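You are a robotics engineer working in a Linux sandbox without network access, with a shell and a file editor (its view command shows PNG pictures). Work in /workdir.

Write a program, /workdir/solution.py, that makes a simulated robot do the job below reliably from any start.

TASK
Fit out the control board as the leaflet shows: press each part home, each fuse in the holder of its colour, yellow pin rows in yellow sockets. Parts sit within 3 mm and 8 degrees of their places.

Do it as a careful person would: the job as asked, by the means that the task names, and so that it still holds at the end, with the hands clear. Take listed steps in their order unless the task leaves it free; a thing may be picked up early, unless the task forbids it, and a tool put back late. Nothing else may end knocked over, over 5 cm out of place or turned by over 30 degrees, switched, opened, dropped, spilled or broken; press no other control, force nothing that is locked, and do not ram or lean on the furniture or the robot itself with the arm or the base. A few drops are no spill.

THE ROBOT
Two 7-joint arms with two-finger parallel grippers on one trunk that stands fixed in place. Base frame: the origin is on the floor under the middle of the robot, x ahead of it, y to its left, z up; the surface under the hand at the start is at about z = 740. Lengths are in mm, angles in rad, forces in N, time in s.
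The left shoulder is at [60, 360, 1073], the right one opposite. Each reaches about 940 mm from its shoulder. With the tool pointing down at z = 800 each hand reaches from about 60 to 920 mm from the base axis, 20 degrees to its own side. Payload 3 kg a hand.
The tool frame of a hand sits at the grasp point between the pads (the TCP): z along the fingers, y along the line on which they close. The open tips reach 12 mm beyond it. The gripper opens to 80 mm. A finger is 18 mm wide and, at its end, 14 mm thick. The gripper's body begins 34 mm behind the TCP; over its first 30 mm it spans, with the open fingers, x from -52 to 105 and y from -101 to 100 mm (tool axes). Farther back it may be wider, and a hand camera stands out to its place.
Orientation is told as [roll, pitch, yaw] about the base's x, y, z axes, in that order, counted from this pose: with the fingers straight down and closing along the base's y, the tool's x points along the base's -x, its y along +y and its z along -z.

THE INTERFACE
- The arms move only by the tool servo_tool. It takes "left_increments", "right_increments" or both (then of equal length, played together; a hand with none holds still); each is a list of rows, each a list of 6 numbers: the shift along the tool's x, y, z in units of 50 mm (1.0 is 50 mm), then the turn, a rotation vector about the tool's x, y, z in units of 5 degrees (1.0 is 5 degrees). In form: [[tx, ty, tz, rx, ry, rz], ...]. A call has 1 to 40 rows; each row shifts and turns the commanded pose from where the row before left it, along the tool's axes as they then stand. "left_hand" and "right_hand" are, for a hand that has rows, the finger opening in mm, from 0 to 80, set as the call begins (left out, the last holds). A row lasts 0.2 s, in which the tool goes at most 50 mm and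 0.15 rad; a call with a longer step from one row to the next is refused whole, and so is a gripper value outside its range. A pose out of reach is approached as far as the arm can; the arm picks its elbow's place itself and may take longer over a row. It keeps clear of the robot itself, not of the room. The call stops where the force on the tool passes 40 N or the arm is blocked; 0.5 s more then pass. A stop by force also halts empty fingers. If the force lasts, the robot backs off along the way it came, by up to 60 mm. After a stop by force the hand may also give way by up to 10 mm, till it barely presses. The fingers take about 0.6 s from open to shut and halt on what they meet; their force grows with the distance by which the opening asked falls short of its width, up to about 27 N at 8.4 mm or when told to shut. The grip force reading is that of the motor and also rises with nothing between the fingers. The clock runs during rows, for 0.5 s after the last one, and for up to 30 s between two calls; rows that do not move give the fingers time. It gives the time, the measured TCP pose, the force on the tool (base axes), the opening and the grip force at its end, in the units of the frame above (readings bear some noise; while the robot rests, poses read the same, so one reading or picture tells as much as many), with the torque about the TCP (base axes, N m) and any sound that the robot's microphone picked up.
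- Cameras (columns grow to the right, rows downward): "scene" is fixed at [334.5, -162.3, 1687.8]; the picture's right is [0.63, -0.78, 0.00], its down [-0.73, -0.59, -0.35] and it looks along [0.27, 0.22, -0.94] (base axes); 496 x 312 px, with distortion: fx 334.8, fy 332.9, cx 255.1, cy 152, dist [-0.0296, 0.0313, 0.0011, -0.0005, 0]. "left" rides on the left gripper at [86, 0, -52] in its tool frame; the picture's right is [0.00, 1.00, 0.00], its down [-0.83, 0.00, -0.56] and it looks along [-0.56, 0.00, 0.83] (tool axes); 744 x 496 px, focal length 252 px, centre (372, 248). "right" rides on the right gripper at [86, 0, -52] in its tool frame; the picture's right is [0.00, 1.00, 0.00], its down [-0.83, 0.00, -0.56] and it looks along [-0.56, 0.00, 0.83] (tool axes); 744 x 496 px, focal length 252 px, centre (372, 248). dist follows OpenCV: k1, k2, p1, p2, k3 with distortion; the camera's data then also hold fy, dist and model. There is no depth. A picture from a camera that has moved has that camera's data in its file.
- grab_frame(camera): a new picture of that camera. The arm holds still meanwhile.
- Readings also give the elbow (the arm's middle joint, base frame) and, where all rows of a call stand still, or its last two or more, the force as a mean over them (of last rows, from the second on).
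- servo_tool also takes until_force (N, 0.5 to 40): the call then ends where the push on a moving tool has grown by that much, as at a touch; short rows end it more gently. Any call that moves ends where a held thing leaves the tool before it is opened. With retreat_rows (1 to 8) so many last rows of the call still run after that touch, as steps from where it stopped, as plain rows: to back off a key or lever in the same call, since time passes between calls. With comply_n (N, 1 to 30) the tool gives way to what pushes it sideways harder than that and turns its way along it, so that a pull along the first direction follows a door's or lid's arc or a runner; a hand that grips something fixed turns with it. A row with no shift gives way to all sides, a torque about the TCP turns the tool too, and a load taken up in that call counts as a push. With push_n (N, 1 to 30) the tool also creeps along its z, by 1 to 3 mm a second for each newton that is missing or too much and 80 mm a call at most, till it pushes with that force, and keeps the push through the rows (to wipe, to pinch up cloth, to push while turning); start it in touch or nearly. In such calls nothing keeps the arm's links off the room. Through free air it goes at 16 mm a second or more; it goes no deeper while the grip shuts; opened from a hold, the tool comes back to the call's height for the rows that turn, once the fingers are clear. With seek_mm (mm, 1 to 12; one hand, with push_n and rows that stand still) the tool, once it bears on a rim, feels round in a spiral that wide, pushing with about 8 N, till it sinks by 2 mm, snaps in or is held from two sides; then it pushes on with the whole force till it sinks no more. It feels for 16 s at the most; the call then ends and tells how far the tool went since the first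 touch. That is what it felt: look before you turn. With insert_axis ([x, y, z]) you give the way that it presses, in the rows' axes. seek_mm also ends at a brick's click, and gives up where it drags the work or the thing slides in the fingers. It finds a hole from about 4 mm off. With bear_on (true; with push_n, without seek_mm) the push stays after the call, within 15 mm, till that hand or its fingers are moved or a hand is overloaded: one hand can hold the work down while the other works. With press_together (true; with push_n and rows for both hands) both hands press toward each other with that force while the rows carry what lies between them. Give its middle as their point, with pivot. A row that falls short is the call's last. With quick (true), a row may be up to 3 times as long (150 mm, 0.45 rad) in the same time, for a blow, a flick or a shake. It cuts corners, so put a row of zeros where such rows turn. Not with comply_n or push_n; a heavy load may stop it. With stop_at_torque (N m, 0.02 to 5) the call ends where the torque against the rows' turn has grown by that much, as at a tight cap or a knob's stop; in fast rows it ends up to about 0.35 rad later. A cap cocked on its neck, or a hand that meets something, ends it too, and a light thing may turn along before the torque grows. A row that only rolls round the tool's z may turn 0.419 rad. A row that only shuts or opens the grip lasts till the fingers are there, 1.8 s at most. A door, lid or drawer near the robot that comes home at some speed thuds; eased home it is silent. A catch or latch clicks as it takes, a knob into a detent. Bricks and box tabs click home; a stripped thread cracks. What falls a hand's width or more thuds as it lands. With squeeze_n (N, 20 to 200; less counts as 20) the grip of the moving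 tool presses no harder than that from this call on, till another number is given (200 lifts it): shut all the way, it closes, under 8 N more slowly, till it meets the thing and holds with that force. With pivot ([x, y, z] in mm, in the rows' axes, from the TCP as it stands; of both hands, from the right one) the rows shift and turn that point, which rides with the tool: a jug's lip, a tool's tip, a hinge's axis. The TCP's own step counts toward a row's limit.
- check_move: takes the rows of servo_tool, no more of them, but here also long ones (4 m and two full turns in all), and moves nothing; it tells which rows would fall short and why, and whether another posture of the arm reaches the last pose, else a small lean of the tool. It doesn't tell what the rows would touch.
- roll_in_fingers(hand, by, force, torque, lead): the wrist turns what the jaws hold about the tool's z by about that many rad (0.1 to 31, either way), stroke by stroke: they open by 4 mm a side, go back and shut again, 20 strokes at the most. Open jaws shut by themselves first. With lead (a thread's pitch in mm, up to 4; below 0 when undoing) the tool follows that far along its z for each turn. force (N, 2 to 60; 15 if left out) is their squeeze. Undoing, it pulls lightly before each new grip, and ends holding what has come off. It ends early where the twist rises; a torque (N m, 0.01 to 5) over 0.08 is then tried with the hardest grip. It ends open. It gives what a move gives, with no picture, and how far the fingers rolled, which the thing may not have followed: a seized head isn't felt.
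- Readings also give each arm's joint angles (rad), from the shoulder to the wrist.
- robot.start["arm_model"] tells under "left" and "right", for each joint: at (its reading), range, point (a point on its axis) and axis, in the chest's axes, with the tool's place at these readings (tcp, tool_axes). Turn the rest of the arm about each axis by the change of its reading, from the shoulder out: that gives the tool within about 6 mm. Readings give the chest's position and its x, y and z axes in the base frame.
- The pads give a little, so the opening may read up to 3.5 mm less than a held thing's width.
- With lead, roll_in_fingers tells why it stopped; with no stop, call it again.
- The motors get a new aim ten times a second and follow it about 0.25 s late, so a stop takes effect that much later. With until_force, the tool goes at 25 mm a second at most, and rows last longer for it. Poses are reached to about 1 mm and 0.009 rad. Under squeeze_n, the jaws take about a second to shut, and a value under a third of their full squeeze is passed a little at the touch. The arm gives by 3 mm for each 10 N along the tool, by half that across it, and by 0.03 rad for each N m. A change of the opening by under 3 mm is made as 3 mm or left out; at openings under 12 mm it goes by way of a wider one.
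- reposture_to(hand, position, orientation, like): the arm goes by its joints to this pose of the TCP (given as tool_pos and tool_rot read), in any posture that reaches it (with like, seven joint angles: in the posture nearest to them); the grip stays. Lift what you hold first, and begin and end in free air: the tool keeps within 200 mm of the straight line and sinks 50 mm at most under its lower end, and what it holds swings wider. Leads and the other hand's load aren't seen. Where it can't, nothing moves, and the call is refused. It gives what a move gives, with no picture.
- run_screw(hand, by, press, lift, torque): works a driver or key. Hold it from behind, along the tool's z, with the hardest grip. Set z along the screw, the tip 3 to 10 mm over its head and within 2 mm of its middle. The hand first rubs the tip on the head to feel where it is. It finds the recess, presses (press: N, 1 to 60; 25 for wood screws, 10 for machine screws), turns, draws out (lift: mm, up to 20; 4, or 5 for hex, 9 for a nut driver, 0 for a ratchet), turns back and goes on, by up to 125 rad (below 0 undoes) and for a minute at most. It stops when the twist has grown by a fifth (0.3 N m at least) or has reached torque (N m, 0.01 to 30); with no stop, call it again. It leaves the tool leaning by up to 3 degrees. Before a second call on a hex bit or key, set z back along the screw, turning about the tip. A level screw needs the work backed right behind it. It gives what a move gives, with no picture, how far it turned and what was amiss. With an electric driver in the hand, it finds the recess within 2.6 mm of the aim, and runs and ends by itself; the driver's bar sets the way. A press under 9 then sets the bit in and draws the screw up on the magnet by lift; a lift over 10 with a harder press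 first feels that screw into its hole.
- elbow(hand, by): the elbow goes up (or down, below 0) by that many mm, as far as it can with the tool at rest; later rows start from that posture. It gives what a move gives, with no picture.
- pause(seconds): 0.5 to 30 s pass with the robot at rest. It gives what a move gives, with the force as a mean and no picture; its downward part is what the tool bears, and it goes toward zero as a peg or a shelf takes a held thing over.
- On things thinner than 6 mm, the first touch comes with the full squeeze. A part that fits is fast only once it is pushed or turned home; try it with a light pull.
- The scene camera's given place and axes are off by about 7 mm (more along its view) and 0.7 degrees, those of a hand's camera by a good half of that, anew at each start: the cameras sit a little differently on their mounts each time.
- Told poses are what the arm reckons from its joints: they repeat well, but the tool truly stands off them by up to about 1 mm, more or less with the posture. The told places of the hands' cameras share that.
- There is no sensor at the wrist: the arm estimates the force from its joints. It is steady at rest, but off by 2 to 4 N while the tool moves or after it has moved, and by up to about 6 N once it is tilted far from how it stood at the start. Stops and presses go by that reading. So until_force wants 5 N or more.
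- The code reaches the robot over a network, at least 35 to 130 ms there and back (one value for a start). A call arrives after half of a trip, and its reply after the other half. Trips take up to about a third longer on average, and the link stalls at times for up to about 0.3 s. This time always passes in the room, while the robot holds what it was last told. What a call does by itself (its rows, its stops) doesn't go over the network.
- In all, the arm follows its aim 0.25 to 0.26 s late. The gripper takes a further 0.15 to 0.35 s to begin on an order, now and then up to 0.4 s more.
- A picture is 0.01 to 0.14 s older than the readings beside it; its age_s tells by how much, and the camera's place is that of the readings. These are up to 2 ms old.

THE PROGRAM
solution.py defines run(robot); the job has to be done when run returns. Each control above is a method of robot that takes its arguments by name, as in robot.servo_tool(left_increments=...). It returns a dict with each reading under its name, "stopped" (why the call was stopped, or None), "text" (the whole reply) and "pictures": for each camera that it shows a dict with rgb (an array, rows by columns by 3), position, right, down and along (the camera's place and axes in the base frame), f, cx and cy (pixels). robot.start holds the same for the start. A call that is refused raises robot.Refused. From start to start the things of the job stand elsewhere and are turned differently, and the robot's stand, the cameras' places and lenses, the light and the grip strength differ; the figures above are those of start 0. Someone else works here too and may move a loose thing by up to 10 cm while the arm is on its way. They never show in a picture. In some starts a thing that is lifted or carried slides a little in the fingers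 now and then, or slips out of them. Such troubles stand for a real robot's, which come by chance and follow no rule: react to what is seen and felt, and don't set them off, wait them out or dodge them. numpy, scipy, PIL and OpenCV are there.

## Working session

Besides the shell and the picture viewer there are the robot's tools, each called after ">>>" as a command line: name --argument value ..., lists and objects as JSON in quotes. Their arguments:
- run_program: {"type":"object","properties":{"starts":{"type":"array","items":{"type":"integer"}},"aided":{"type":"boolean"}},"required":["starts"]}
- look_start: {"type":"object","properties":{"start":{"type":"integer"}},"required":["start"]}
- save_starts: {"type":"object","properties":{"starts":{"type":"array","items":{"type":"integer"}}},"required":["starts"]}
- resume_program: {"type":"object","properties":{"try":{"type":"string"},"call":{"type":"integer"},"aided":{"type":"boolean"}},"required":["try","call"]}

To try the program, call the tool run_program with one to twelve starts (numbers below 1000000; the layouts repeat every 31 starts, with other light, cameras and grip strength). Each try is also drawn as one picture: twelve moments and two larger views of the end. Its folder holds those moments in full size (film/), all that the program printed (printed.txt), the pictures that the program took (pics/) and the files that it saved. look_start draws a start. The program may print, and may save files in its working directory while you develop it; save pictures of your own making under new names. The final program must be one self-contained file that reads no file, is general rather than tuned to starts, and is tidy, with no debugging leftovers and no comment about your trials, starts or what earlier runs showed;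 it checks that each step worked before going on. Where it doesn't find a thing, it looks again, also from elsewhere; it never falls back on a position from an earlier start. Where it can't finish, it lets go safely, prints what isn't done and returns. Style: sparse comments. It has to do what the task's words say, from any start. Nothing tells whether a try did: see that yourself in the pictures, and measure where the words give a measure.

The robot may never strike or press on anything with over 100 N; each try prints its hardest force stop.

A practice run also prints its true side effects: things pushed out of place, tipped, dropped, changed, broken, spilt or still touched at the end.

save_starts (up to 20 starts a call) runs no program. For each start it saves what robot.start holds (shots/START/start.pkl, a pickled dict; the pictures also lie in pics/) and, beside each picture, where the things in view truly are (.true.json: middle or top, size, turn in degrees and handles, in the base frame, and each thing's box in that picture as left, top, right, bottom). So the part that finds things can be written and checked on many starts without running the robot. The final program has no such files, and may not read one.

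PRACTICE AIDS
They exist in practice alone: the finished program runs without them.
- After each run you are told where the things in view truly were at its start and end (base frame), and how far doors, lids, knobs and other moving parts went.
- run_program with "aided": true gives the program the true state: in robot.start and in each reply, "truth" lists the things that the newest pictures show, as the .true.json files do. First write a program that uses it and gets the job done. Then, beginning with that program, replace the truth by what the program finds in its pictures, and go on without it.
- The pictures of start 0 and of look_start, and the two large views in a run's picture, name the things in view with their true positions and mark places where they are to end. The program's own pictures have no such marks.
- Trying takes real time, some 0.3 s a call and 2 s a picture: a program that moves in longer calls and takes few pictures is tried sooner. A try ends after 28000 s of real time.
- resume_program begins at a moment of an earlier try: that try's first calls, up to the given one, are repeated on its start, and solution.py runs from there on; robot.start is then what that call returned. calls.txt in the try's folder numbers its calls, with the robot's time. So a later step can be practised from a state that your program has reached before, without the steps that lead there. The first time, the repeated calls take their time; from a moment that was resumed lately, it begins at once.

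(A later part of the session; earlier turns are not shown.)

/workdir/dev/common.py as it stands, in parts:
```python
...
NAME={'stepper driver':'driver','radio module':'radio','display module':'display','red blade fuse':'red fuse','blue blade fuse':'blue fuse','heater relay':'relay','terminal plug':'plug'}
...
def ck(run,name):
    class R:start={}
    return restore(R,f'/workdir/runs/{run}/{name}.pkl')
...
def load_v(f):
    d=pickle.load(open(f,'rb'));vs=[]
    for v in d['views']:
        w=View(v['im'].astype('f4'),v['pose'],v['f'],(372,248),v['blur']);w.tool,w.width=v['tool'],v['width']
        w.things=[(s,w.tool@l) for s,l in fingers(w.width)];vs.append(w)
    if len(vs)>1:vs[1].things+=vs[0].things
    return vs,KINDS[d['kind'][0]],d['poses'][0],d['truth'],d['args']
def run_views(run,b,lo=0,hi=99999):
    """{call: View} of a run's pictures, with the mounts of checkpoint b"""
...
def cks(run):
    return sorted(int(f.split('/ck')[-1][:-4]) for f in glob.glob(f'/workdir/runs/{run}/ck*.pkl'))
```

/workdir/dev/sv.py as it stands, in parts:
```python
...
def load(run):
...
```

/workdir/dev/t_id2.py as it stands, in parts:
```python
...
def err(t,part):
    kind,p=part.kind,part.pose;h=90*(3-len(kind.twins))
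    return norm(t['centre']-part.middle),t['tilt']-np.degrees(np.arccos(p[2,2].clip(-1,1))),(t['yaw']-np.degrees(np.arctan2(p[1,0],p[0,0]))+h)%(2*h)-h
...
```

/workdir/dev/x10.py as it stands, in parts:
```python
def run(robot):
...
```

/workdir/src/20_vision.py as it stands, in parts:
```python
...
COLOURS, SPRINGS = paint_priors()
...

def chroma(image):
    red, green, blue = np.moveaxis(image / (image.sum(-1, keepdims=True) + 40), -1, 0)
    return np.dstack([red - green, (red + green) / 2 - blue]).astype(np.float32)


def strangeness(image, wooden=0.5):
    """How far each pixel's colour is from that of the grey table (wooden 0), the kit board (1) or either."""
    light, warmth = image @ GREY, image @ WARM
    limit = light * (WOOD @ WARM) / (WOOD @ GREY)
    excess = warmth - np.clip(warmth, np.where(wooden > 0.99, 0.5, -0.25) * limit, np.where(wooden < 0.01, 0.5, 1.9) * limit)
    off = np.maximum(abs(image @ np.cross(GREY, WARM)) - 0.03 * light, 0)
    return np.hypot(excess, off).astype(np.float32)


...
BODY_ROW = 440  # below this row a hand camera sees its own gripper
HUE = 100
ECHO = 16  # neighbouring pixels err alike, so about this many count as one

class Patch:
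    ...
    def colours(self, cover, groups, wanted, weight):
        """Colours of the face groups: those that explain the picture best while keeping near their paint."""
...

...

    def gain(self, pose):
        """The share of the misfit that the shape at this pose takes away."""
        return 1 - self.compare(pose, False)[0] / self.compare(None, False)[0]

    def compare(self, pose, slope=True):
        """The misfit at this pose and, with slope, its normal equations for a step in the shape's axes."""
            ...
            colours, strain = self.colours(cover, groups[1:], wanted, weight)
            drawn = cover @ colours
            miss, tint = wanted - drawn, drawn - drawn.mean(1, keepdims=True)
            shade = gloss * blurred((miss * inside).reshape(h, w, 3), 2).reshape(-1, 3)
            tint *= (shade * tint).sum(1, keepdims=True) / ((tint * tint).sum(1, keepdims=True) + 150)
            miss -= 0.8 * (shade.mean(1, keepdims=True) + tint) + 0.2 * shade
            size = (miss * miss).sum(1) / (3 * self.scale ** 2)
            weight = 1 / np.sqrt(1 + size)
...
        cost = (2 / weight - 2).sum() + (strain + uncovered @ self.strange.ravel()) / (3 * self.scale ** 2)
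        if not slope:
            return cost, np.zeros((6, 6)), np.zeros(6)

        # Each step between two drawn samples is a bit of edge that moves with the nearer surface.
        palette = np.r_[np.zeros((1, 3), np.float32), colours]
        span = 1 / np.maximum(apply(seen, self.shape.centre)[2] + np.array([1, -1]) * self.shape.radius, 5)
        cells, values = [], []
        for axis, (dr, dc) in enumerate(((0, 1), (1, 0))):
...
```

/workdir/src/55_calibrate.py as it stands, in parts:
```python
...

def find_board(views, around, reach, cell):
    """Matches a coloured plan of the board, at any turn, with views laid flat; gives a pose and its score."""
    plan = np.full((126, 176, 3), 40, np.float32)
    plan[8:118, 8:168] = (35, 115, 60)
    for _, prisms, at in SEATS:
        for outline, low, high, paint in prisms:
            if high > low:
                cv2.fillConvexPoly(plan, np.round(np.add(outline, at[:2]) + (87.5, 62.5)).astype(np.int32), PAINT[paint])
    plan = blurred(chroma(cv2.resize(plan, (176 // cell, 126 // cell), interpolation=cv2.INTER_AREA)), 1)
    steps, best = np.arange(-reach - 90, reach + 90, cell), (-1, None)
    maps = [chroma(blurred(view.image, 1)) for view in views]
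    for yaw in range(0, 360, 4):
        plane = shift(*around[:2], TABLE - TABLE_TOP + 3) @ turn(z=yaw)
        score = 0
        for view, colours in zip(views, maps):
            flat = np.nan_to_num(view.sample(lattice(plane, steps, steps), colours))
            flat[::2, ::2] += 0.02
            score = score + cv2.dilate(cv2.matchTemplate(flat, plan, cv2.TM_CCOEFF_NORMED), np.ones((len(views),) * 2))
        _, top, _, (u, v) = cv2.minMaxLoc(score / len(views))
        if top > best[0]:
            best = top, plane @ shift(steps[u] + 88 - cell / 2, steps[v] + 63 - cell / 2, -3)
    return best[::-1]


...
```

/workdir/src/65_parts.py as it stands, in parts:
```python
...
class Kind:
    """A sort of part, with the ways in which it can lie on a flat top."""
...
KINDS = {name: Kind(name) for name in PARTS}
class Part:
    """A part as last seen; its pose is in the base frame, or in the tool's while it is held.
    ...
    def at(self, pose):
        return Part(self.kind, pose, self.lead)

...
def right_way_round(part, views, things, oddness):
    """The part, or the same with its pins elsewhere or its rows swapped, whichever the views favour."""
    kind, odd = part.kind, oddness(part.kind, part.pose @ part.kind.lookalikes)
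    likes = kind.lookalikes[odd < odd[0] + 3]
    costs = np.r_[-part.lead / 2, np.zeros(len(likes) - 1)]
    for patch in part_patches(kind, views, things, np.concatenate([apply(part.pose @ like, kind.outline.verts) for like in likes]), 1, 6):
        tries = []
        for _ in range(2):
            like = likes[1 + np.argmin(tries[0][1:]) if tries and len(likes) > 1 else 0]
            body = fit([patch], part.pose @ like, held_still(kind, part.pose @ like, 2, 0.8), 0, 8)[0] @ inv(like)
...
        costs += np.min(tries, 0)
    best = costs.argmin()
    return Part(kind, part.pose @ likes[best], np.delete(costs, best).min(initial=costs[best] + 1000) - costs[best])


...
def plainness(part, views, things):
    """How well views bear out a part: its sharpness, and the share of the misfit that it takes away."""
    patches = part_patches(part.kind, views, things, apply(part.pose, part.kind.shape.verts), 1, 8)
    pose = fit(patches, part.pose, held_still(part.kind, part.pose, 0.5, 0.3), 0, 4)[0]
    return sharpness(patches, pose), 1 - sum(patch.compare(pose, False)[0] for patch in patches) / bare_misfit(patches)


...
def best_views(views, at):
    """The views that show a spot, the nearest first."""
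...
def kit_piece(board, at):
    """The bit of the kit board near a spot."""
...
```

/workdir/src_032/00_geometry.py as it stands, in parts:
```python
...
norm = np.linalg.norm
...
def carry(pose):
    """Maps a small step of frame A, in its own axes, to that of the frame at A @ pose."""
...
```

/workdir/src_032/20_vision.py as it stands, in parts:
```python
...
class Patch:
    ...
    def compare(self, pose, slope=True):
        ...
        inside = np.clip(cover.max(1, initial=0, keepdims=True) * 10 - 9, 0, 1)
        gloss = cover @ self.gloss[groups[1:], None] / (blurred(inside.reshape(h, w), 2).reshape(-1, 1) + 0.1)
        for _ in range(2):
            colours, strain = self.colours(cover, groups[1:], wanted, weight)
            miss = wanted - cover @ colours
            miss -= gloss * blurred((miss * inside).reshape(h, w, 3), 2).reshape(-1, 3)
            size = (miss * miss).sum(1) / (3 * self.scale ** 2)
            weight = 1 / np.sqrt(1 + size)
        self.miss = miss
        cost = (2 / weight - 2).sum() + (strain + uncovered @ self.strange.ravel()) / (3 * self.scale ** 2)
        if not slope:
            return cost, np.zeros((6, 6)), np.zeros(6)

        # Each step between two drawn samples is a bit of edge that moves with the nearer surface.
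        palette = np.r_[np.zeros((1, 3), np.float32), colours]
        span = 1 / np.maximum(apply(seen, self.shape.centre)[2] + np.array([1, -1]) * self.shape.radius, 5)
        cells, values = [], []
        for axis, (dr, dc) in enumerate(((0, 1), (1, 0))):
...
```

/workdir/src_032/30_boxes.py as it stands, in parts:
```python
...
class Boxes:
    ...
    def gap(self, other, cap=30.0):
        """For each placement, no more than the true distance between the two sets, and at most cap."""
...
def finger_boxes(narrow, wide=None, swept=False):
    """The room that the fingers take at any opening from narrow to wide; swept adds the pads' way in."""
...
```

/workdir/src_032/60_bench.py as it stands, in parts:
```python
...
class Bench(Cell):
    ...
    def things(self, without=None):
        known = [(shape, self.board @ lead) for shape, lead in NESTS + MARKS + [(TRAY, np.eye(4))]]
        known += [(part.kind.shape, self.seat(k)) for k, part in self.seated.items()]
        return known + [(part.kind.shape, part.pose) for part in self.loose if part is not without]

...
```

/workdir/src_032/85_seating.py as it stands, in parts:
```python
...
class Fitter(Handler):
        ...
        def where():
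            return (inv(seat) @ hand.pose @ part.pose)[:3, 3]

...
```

```bash
cd /workdir
python3 - <<'E'
p='/workdir/src/20_vision.py';s=open(p).read()
s=s.replace('''        self.miss = miss
''','''        self.miss, paints = miss, COLOURS[self.paint[groups[1:]]]
        paints = np.where(self.floor[groups[1:], None], colours, paints * abs(colours.sum(1) / paints.sum(1))[:, None])
        self.painted = cover, paints, bare * ground
''')
s=s.replace('''    def gain(self, pose):
''','''    def colour_misfit(self, pose):
        """The misfit, with more weight on hues that are not those of the paints."""
        cost = self.compare(pose, False)[0]
        cover, paints, ground = self.painted
        return cost + HUE * ((chroma((cover @ paints + ground).reshape(self.image.shape)) - chroma(self.image)) ** 2).sum()

    def gain(self, pose):
''')
q='/workdir/src/55_calibrate.py';t=open(q).read()
c=t[t.index("def chroma("):t.index("def find_board(")];open(q,'w').write(t.replace(c,''))
s=s.replace("def strangeness(",c+"def strangeness(")
s=s.replace("ECHO = 16","HUE = 100\nECHO = 16")
open(p,'w').write(s)
p='/workdir/src/65_parts.py';s=open(p).read()
s=s.replace("tries.append([patch.compare(body @ like, False)[0] for like in likes])","tries.append([patch.colour_misfit(body @ like) for like in likes])");open(p,'w').write(s)
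E
cat > dev/t_like.py <<'E'
exec(open('/workdir/dev/t_id2.py').read().split('def one')[0])
import collections
def truly(t,part):
    for l in part.kind.lookalikes:
        p=part.at(part.pose@l);e=err(t,p)
        if e[0]<2.6 and abs(e[1])<8 and abs(e[2])<30:return Part(p.kind,p.pose)
def margins(part,views,things,odd):
    out=[]
    for h in (0,100,300):
        globals()['HUE']=h;r=right_way_round(part,views,things,odd);out.append(round(r.lead if np.allclose(r.pose,part.pose) else -r.lead))
    return out
def survey(run):
    n0,n1=cks(run)[:2];b=ck(run,f'ck{n1}');vs=list(run_views(run,b,n0,n1).values());s=run.split('start')[1];out=[];loose=b.loose
    T=[t for f in glob.glob(f'/workdir/shots/{s}/pics/*.true.json') for t in json.load(open(f))['things'] if t['name'] in NAME]
    for old in loose:
        old.lead=0;part=truly(min(T,key=lambda t:norm(t['centre']-old.middle)),old);b.loose=[p for p in loose if p is not old]
        if part:out.append(('S',s,part.kind.name,margins(part,best_views(vs,old.middle)[:3],b.things()+kit_piece(b.board,old.middle),b.oddness)))
    return out
def gauge(f):
    vs,kind,pose,t,args=load_v(f);part=truly(t,Part(kind,pose));pads=finger_boxes(vs[0].width+2).at(vs[0].tool)
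    return [('G',f.split('/')[-2][9:]+':'+f.split('/')[-1][1:5],kind.name,margins(part,vs,[],lambda kind,poses:-kind.boxes.at(poses).gap(pads,0)))] if part else []
c=collections.Counter();fs=[]
for f in sorted(glob.glob('/workdir/runs/032_*/v*_gauge.pkl')):
    k=pickle.load(open(f,'rb'))['kind'][0];run=f.split('/')[-2];c[k,run]+=1
    if c[k,run]<=2:fs.append(f)
with Pool(2) as p:res=sum(p.map(survey,[f'032_start{s}' for s in (0,3,5,6,7,10,14,17)],1)+p.map(gauge,fs),[])
for g in 'SG':
  for k in KINDS:
    rs=sorted((r for r in res if r[0]==g and r[2]==k),key=lambda r:r[3][1]);print(g,k,len(rs),np.median([r[3] for r in rs],0),*[(r[1],r[3]) for r in rs[:3]])
E
export OMP_NUM_THREADS=1; time python3 dev/t_like.py
```

```text
S driver 32 [ 792.5 1000.  1000. ] ('0', [849, 1000, 1000]) ('0', [319, 1000, 1000]) ('0', [674, 1000, 1000])
S radio 7 [1000. 1000. 1000.] ('0', [1000, 1000, 1000]) ('3', [1000, 1000, 1000]) ('5', [1000, 1000, 1000])
S red fuse 8 [1000. 1000. 1000.] ('0', [622, 891, 1000]) ('3', [1000, 1000, 1000]) ('5', [1000, 1000, 1000])
S blue fuse 8 [1000. 1000. 1000.] ('14', [612, 959, 1000]) ('0', [1000, 1000, 1000]) ('3', [935, 1000, 1000])
S relay 7 [ 229. 1000. 1000.] ('6', [229, 424, 798]) ('3', [858, 859, 638]) ('17', [78, 875, 1000])
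S display 8 [ 711.5 1000.  1000. ] ('6', [600, -1000, -1000]) ('7', [772, 59, -1000]) ('3', [145, 513, 1000])
S plug 24 [1000. 1000. 1000.] ('5', [411, -310, -1000]) ('0', [1000, 1000, 1000]) ('0', [1000, 1000, 1000])
G driver 16 [ 657. 1000. 1000.] ('0:0218', [332, 1000, 1000]) ('0:0236', [1000, 1000, 1000]) ('10:0228', [680, 1000, 1000])
G radio 12 [1000. 1000. 1000.] ('0:0417', [874, 1000, 1000]) ('0:0434', [1000, 1000, 1000]) ('10:0439', [820, 1000, 1000])
G red fuse 13 [260. 671. 991.] ('6:0773', [260, -637, -1000]) ('6:0760', [195, -4, -363]) ('17:0834', [960, 123, -1000])
G blue fuse 15 [ 445.  870. 1000.] ('0:1680', [463, 58, -750]) ('7:0591', [445, 380, 335]) ('14:1092', [431, 407, 438])
G relay 11 [1000. 1000. 1000.] ('0:1733', [1000, 1000, 1000]) ('0:1751', [1000, 1000, 1000]) ('10:0969', [1000, 1000, 1000])
G display 10 [ 342.5 1000.  1000. ] ('17:2178', [95, -456, -1000]) ('7:0859', [119, 466, 1000]) ('0:1928', [928, 1000, 1000])
G plug 16 [ 500.5 1000.  1000. ] ('6:1474', [65, 727, 1000]) ('6:1487', [157, 769, 1000]) ('17:2225', [462, 870, 1000])
real	1m55.763s
user	3m39.189s
sys	0m3.081s
```

```bash
cd /workdir && wc -l src/*.py && cat src/00_geometry.py src/40_arms.py src/45_hands.py src/50_cell.py
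```

```text
   107 src/00_geometry.py
    92 src/10_shapes.py
   107 src/15_models.py
   301 src/20_vision.py
    93 src/30_boxes.py
    65 src/40_arms.py
   129 src/45_hands.py
   120 src/50_cell.py
    93 src/55_calibrate.py
   114 src/60_bench.py
   134 src/62_grasps.py
   346 src/65_parts.py
    93 src/70_finder.py
   114 src/75_routes.py
   175 src/80_handling.py
   125 src/85_seating.py
    52 src/90_job.py
  2260 total
"""Fits out the control board: finds each part, turns it upright between the hands and presses it home."""
from functools import cached_property
from itertools import product

import cv2
import numpy as np
from scipy.ndimage import maximum_filter
from scipy.optimize import least_squares
from scipy.sparse.csgraph import shortest_path
from scipy.spatial import ConvexHull
from scipy.spatial.transform import Rotation

HANDS = ("left", "right")
inv = np.linalg.inv
norm = np.linalg.norm


class Trouble(Exception):
    """A step did not work."""


class NoWay(Trouble):
    """A move is not possible, and was not made."""


class Lost(Trouble):
    """A part is not where it was thought to be."""

    def __init__(self, kind, at):
        super().__init__(f"the {kind.name} is no longer at {at.round()}")
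        self.kind, self.at = kind, at


# ---------------------------------------------------------------- geometry

def frame(rot=None, at=(0, 0, 0)):
    pose = np.eye(4)
    if rot is not None:
        pose[:3, :3] = rot
    pose[:3, 3] = at
    return pose


def shift(x=0.0, y=0.0, z=0.0):
    return frame(at=(x, y, z))


def turn(x=0.0, y=0.0, z=0.0):
    """A turn by a rotation vector given in degrees."""
    return exp(np.r_[np.radians([x, y, z]), 0, 0, 0])


def exp(step):
    return frame(cv2.Rodrigues(np.array(step[:3], float))[0], step[3:6])


def log(pose):
    return np.r_[Rotation.from_matrix(pose[:3, :3]).as_rotvec(), pose[:3, 3]]


def apart(a, b):
    """Distance in mm and angle in degrees between two poses."""
    d = log(inv(a) @ b)
    return norm(d[3:]), np.degrees(norm(d[:3]))


def apply(pose, points):
    return np.asarray(points, float) @ pose[:3, :3].T + pose[:3, 3]


def placed(pose, at):
    return frame(pose[:3, :3], at)


def between(a, b, share):
    d = log(inv(a) @ b) * share
    return a @ exp(d)


def unit(v):
    return np.asarray(v, float) / norm(v)


def align(a, b):
    """The least turn that takes direction a to direction b."""
    return frame(Rotation.align_vectors([b], [a])[0].as_matrix())


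def level(pose):
    return placed(align(pose[:3, 2], (0, 0, 1)) @ pose, pose[:3, 3])


def stiffness(degrees, mm):
    """Information matrix of a pose known to so many degrees and mm about and along its axes."""
    return np.diag(np.r_[np.radians(np.broadcast_to(degrees, 3)), np.broadcast_to(mm, 3)] ** -2.0)


def carry(pose):
    """Maps a small step of frame A, in its own axes, to that of the frame at A @ pose."""
    rot, at = pose[:3, :3], pose[:3, 3]
    out = np.zeros((6, 6))
    out[:3, :3] = out[3:, 3:] = rot.T
    out[3:, :3] = -rot.T @ np.cross(np.eye(3), at)
    return out


DOWN = turn(y=180)


# ---------------------------------------------------------------- arms

class Chain:
    """The joints of one arm; every method works on many postures at once."""

    def __init__(self, model, chest):
        self.rest = np.array(model["at"])
        self.low, self.high = np.array(model["range"]).T
        self.points = apply(chest, model["point"])
        self.axes = np.array(model["axis"]) @ chest[:3, :3].T
        self.axes /= norm(self.axes, axis=1)[:, None]
        self.tool = chest @ frame(Rotation.from_matrix(np.transpose(model["tool_axes"])).as_matrix(), model["tcp"])
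        self.cross = np.cross(np.eye(3), self.axes[:, None])

    def forward(self, q):
        """Tool poses, and a point on each joint's axis with that axis."""
        angle = (np.atleast_2d(q) - self.rest)[..., None, None]
        moves = np.zeros(angle.shape[:2] + (4, 4))
        moves[..., :3, :3] = np.eye(3) + np.sin(angle) * self.cross + (1 - np.cos(angle)) * (self.cross @ self.cross)
        moves[..., :3, 3] = self.points - (moves[..., :3, :3] @ self.points[..., None])[..., 0]
        moves[..., 3, 3] = 1
        for k in range(1, 7):
            moves[:, k] = moves[:, k - 1] @ moves[:, k]
        rot = moves[..., :3, :3]
        points = (rot @ self.points[..., None])[..., 0] + moves[..., :3, 3]
        return moves[:, 6] @ self.tool, points, (rot @ self.axes[..., None])[..., 0]

    def solve(self, targets, seeds, rounds=30):
        """Postures near the seeds that reach the targets, and whether each does."""
        q, middle, half = np.array(seeds, float), (self.high + self.low) / 2, (self.high - self.low) / 2
        for k in range(rounds + 1):
            tool, points, axes = self.forward(q)
            spin = Rotation.from_matrix(targets[..., :3, :3] @ tool[:, :3, :3].transpose(0, 2, 1)).as_rotvec()
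            miss = np.c_[spin, (targets[..., :3, 3] - tool[:, :3, 3]) / 250]
            if k == rounds:
                return q, norm(miss, axis=1) < 0.003
            slopes = np.concatenate([axes, np.cross(axes, tool[:, None, :3, 3] - points) / 250], 2)
            ease = (0.1 * (seeds - q) - 0.25 * ((q - middle) / half) ** 7) * (k < rounds - 6)
            miss -= np.einsum("nji,nj->ni", slopes, ease)
            square = slopes.transpose(0, 2, 1) @ slopes + 0.002 * np.eye(6)
            step = ease + (slopes @ np.linalg.solve(square, miss[..., None]))[..., 0]
            step /= np.maximum(abs(step).max(1, keepdims=True) / 0.5, 1)
            q = np.clip(q + step, self.low + 0.08, self.high - 0.08)

    def links(self, q):
        """Balls that cover the arm from the shoulder to the wrist."""
        _, points, axes = self.forward(q)
        shoulder, elbow, wrist = points[:, 0], points[:, 3], points[:, 5]
        balls = [(shoulder + (elbow - shoulder) * s, 85) for s in (0, 0.5, 1)]
        balls += [(elbow + (wrist - elbow) * s, 78) for s in (0.25, 0.5, 0.75)]
        balls += [(wrist + axes[:, 5] * s, 62) for s in (-55, 0, 55)]
        poses = np.tile(np.eye(4), (len(points), len(balls), 1, 1))
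        poses[..., :3, 3] = np.stack([middle for middle, _ in balls], 1)
        return Boxes(poses, [(0, 0, 0, radius) for _, radius in balls])

    def strain(self, q):
        """How awkward postures are: near a joint's end, stretched out, or with the elbow low or turned in."""
        room = np.minimum(q - self.low, self.high - q)
        _, points, _ = self.forward(q)
        inward = (points[:, 0, 1] - points[:, 3, 1]) * np.sign(points[:, 0, 1])
        low = points[:, 0, 2] + 100 - points[:, 3, 2]
        return ((np.maximum(1 - room / 0.45, 0) ** 2).sum(1) * 4 + np.maximum(0.95 - q[:, 3], 0) * 8
                + np.maximum(inward - 120, 0) / 50 + np.maximum(low, 0) / 70)


TOUCH = 6.0


def camera_pose(picture):
    axes = np.transpose([picture["right"], picture["down"], picture["along"]])
    return frame(Rotation.from_matrix(axes).as_matrix(), picture["position"])


class Hand:
    """One arm with its gripper and its camera."""

    def __init__(self, robot, name, readings):
        self.robot, self.name, self.readings = robot, name, readings
        chest = frame(np.transpose(readings["chest axes"]), readings["chest position"])
        self.chain = Chain(readings["arm_model"][name], chest)
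        self.side = side = 1 if name == "left" else -1
        arms = (-0.4, 0.8, 1, 1.8, 0, 1), (-0.4, 0.8, 1, 1.8, -1.5, 1.4), (0.3, 0.3, 0, 2.1, 0, 1), (
            0.6, 0.8, -1, 1.8, -1.5, 1.4)
        self.seeds = np.array([(*np.multiply(arm, (side, 1) * 3), roll) for arm in arms for roll in (-2.7, -0.8, 1.1)])
        self.aim, self.held, self.span, self.snapped = self.pose, None, 0, False
        self.mount = inv(self.pose) @ camera_pose(robot.start["pictures"][name])
        self.blur, self.gain, self.showings = 0.8, np.ones(3), []

    @property
    def pose(self):
        turned = Rotation.from_euler("xyz", self.readings[self.name + "_tool_rot"]).as_matrix()
        return frame(turned, self.readings[self.name + "_tool_pos"]) @ DOWN

    @property
    def joints(self):
        return np.array(self.readings[self.name + "_joint angles"])

    @property
    def width(self):
        return self.readings[self.name + "_gripper_width"]

    @property
    def force(self):
        return np.array(self.readings[self.name + "_contact_force"])

    def call(self, control, **arguments):
        try:
            reply = getattr(self.robot, control)(**arguments)
        except self.robot.Refused as refusal:
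            raise NoWay(f"the {self.name} arm refused: {refusal}")
        self.readings.update(reply)
        self.snapped |= any("snap" in line for line in reply["text"].splitlines() if line.startswith("heard"))
        for hand in (self, self.other):
            if hand.held and hand.width < 1.2:
                part, hand.held, self.aim = hand.held, None, self.pose
                raise Lost(part.kind, apply(hand.pose, part.middle))
        return reply["stopped"]

    def play(self, rows, opening=None, **options):
        if opening is not None:
            options[self.name + "_hand"] = float(opening)
        return self.call("servo_tool", **{self.name + "_increments": np.array(rows, float).tolist()}, **options)

    def slide(self, target, stride=35, **options):
        """Moves the tool straight to a pose; tells why it stopped short, if it did."""
        lag = log(inv(self.pose) @ self.aim) * 0.65
        start = self.pose @ exp(np.r_[np.clip(lag[:3], -0.008, 0.008), np.clip(lag[3:], -1, 1)])
        way = log(inv(start) @ target)
        n = int(min(max(norm(way[3:]) / stride, norm(way[:3]) / 0.12) + 1, 40))
        rows = [np.r_[way[3:] @ exp(way * k / n)[:3, :3] / 50, np.degrees(way[:3]) / 5] / n for k in range(n)]
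        stopped = self.play(rows, **options)
        done = (inv(start) @ self.pose)[:3, 3] @ way[3:] / max(way[3:] @ way[3:], 1e-6)
        self.aim = start @ exp(way * done) if stopped else target
        return stopped

    def touch(self, target, early):
        """Moves gently to a pose or a touch; tells by how many mm it fell short. A stop earlier than that is tried again."""
        way = unit((target - self.pose)[:3, 3])
        for force in (TOUCH, TOUCH + 3):
            self.slide(target, until_force=force)
            short = (target - self.pose)[:3, 3] @ way
            if short < early:
                break
        return short

    def push(self, force):
        """Presses down, leaning in so that the arm's give does not drag the work."""
        inward = unit((self.chain.points[0] - self.pose[:3, 3]) * (1, 1, 0))
        way = unit(0.2 * inward - (0, 0, 1)) @ self.pose[:3, :3]
        self.play([np.zeros(6)] * 6, push_n=force, insert_axis=way.tolist(), comply_n=3)
        self.aim = self.pose

    def move(self, target, **options):
        stopped = self.slide(target, **options)
        if stopped:
            raise Trouble(f"the {self.name} hand was stopped: {stopped}")

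    def release(self, play):
        self.held = None
        self.grip(min(self.span + 2 * play, 80))

    def swing(self, target, posture):
        """Moves the tool to a pose by the joints."""
        roll, pitch, yaw = Rotation.from_matrix((target @ DOWN @ turn(y=1e-3))[:3, :3]).as_euler("xyz")
        stopped = self.call("reposture_to", hand=self.name, position=target[:3, 3].tolist(),
                            orientation=[roll, pitch, yaw], like=posture.tolist())
        self.aim = self.pose
        return stopped

    def grip(self, opening, **options):
        return self.play([np.zeros(6)], opening, **options)

    def body(self, tool, opening=None):
        boxes = PALM + finger_boxes(self.width if opening is None else opening)
        return (boxes + self.held.kind.boxes.at(self.held.pose) if self.held else boxes).at(tool)

    def look(self, picture=None, settled=False):
        if picture is None:
            if not settled:
                self.call("pause", seconds=0.5)
            picture = self.robot.grab_frame(camera=self.name)["pictures"][self.name]
        tool = self.pose
        image = (picture["rgb"] * self.gain).astype(np.float32)
        view = View(image, tool @ self.mount, picture["f"], (picture["cx"], picture["cy"]), self.blur)
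        view.tool, view.width = tool, self.width
        view.things = [(shape, tool @ lead) for shape, lead in fingers(self.width)]
        return view

    def facing(self, point, distance, yaw, lean):
        """The tool pose from which the camera looks at a point; lean 0 is straight down."""
        camera = turn(z=yaw) @ turn(y=-lean) @ frame(np.array([[0, 1, 0], [1, 0, 0], [0, 0, -1]]))
        return shift(*point) @ camera @ shift(z=-distance) @ inv(self.mount)


# ---------------------------------------------------------------- getting about

TABLE = 740.0
SWING_ROOM = 14.0
LUMP = Boxes.spanning((-16, 16, -16, 16, -6, 20))


class Cell:
    """The two hands and all that they have to keep clear of."""

    def __init__(self, robot):
        readings = dict(robot.start)
        self.hands = left, right = [Hand(robot, name, readings) for name in HANDS]
        left.other, right.other = right, left
        self.fixed = Boxes.spanning((200, 1400, -900, 900, 600, TABLE + 170), (790, 1400, -900, 900, 600, TABLE + 290))
        self.loose, self.unknown = [], []

    def scenery(self, without=None):
        return Boxes.joined([self.fixed] + [part.kind.boxes.at(part.pose) for part in self.loose if part is not without]
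                            + [LUMP.at(shift(*at)) for at in self.unknown])

    def surroundings(self, hand, without=None):
        other = hand.other
        return self.scenery(without) + other.body(other.pose) + other.chain.links(other.joints)[0]

    @staticmethod
    def room(hand, q, obstacles):
        return (hand.body(hand.chain.forward(q)[0]) + hand.chain.links(q)).gap(obstacles)

    @staticmethod
    def postures(hand, targets, obstacles, near=None):
        """The best posture for each target, and its cost; that is infinite where there is none."""
        near = hand.joints if near is None else near
        seeds = np.r_[[near], hand.seeds]
        q, found = hand.chain.solve(np.repeat(targets, len(seeds), 0), np.tile(seeds, (len(targets), 1)))
        cost = np.where(found, hand.chain.strain(q) + 0.25 * abs(q - near).max(1) + 0.1 * norm(q - near, axis=1), np.inf)
        if found.any():
            room = hand.chain.links(q[found]).gap(obstacles)
            cost[found] += np.where(room > 8, (30 - room) / 10, np.inf)
        best = cost.reshape(len(targets), -1).argmin(1) + np.arange(len(targets)) * len(seeds)
        return q[best], cost[best]

    def passable(self, hand, a, b, obstacles):
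        share = np.linspace(0, 1, int(abs(b - a) @ (45, 45, 35, 35, 16, 16, 8)) + 3)[:, None]
        q = a + (b - a) * share
        path, room = hand.chain.forward(q)[0][:, :3, 3], self.room(hand, q, obstacles)
        stray = norm(path - path[0] - (path[-1] - path[0]) * share, axis=1).max()
        sag = min(path[0, 2], path[-1, 2]) - path[:, 2].min()
        tight = np.minimum(room[0] + 0.1 * norm(path - path[0], axis=1), room[-1] + 0.1 * norm(path - path[-1], axis=1))
        return stray < (90 if hand.held else 160) and sag < 40 and (room > np.minimum(tight - 1.5, SWING_ROOM)).all()

    def waypoints(self, hand, goal, obstacles):
        line = hand.joints + (goal - hand.joints) * np.array([0, 0.33, 0.67, 1])[:, None]
        tools = hand.chain.forward(line)[0]
        ends = tools[[0, -1], :3, 3]
        targets = [tools @ shift(z=-70)] + [shift(x, y * hand.side, z) @ tools for x, y, z in (
            (0, 0, 50), (-30, 0, 120), (-110, 0, 70), (0, 120, 40), (-100, 160, 140))]
        targets += [[placed(tool, ends[0] + (ends[1] - ends[0]) * k / 3 + (-20, 0, 60)) for k, tool in enumerate(tools)],
                    [placed(tool, (470, 230 * hand.side, TABLE + 240)) for tool in tools]]
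        q, found = hand.chain.solve(np.concatenate(targets), np.tile(line, (len(targets), 1)))
        q = np.r_[q[found], line[1:3]]
        return q[self.room(hand, q, obstacles) > SWING_ROOM]

    def travel(self, hand, target, posture=None):
        """Takes a hand through free air to a pose."""
        obstacles = self.surroundings(hand)
        if posture is None:
            (posture,), (cost,) = self.postures(hand, target[None], obstacles)
            if cost == np.inf:
                raise NoWay(f"the {hand.name} hand cannot reach {target[:3, 3].round()}")
        nodes = np.r_[[posture, hand.joints], self.waypoints(hand, posture, obstacles)]
        times, sound, here = 0.8 + 1.3 * abs(nodes[:, None] - nodes).max(2), set(), 1
        while here:
            before = shortest_path(times, indices=0, return_predecessors=True)[1]
            if before[here] < 0:
                raise NoWay(f"the {hand.name} hand finds no way to {target[:3, 3].round()}")
            a, b = here, before[here]
            while a and ((a, b) in sound or self.passable(hand, nodes[a], nodes[b], obstacles)):
                sound.add((a, b))
                a, b = b, before[b]
            if not a:
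                a, b = here, before[here]
                try:
                    stopped = hand.swing(hand.chain.forward(nodes[b])[0][0] if b else target, nodes[b])
                except NoWay:
                    stopped = None
                else:
                    here = b
                if stopped:
                    raise Trouble(f"the {hand.name} hand was stopped: {stopped}")
            times[a, b] = times[b, a] = 0

    def choose(self, hand, targets, costs=0.0, room=SWING_ROOM):
        """Goes to the best of some poses that is free; tells which, or None."""
        targets, obstacles = np.array(targets), self.surroundings(hand)
        costs = np.where(hand.body(targets).gap(obstacles) > room, costs, np.inf)
        free = np.argsort(costs, kind="stable")[:min(np.isfinite(costs).sum(), 60)]
        if len(free):
            q, effort = self.postures(hand, targets[free], obstacles)
            total = effort + costs[free]
            for k in np.argsort(total)[:min(np.isfinite(total).sum(), 3)]:
                try:
                    self.travel(hand, targets[free[k]], q[k])
                    return free[k]
                except NoWay:
                    pass

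    def park(self, hand):
        spot = np.array([420, 340 * hand.side, TABLE + 230])
        if norm(hand.pose[:3, 3] - spot) > 30:
            poses = [shift(*spot) @ turn(z=yaw) @ DOWN for yaw in range(-120, 121, 30)]
            if self.choose(hand, poses, abs(np.arange(-4, 5)) * 0.1) is None:
                raise Trouble(f"the {hand.name} hand cannot get out of the way")

    def clear_away(self, hand, at):
        """Parks a hand if it might be in the way of work at a spot."""
        if (hand.pose[1, 3] - at[1]) * hand.side < 330 or hand.pose[2, 3] < TABLE + 100:
            self.park(hand)
```

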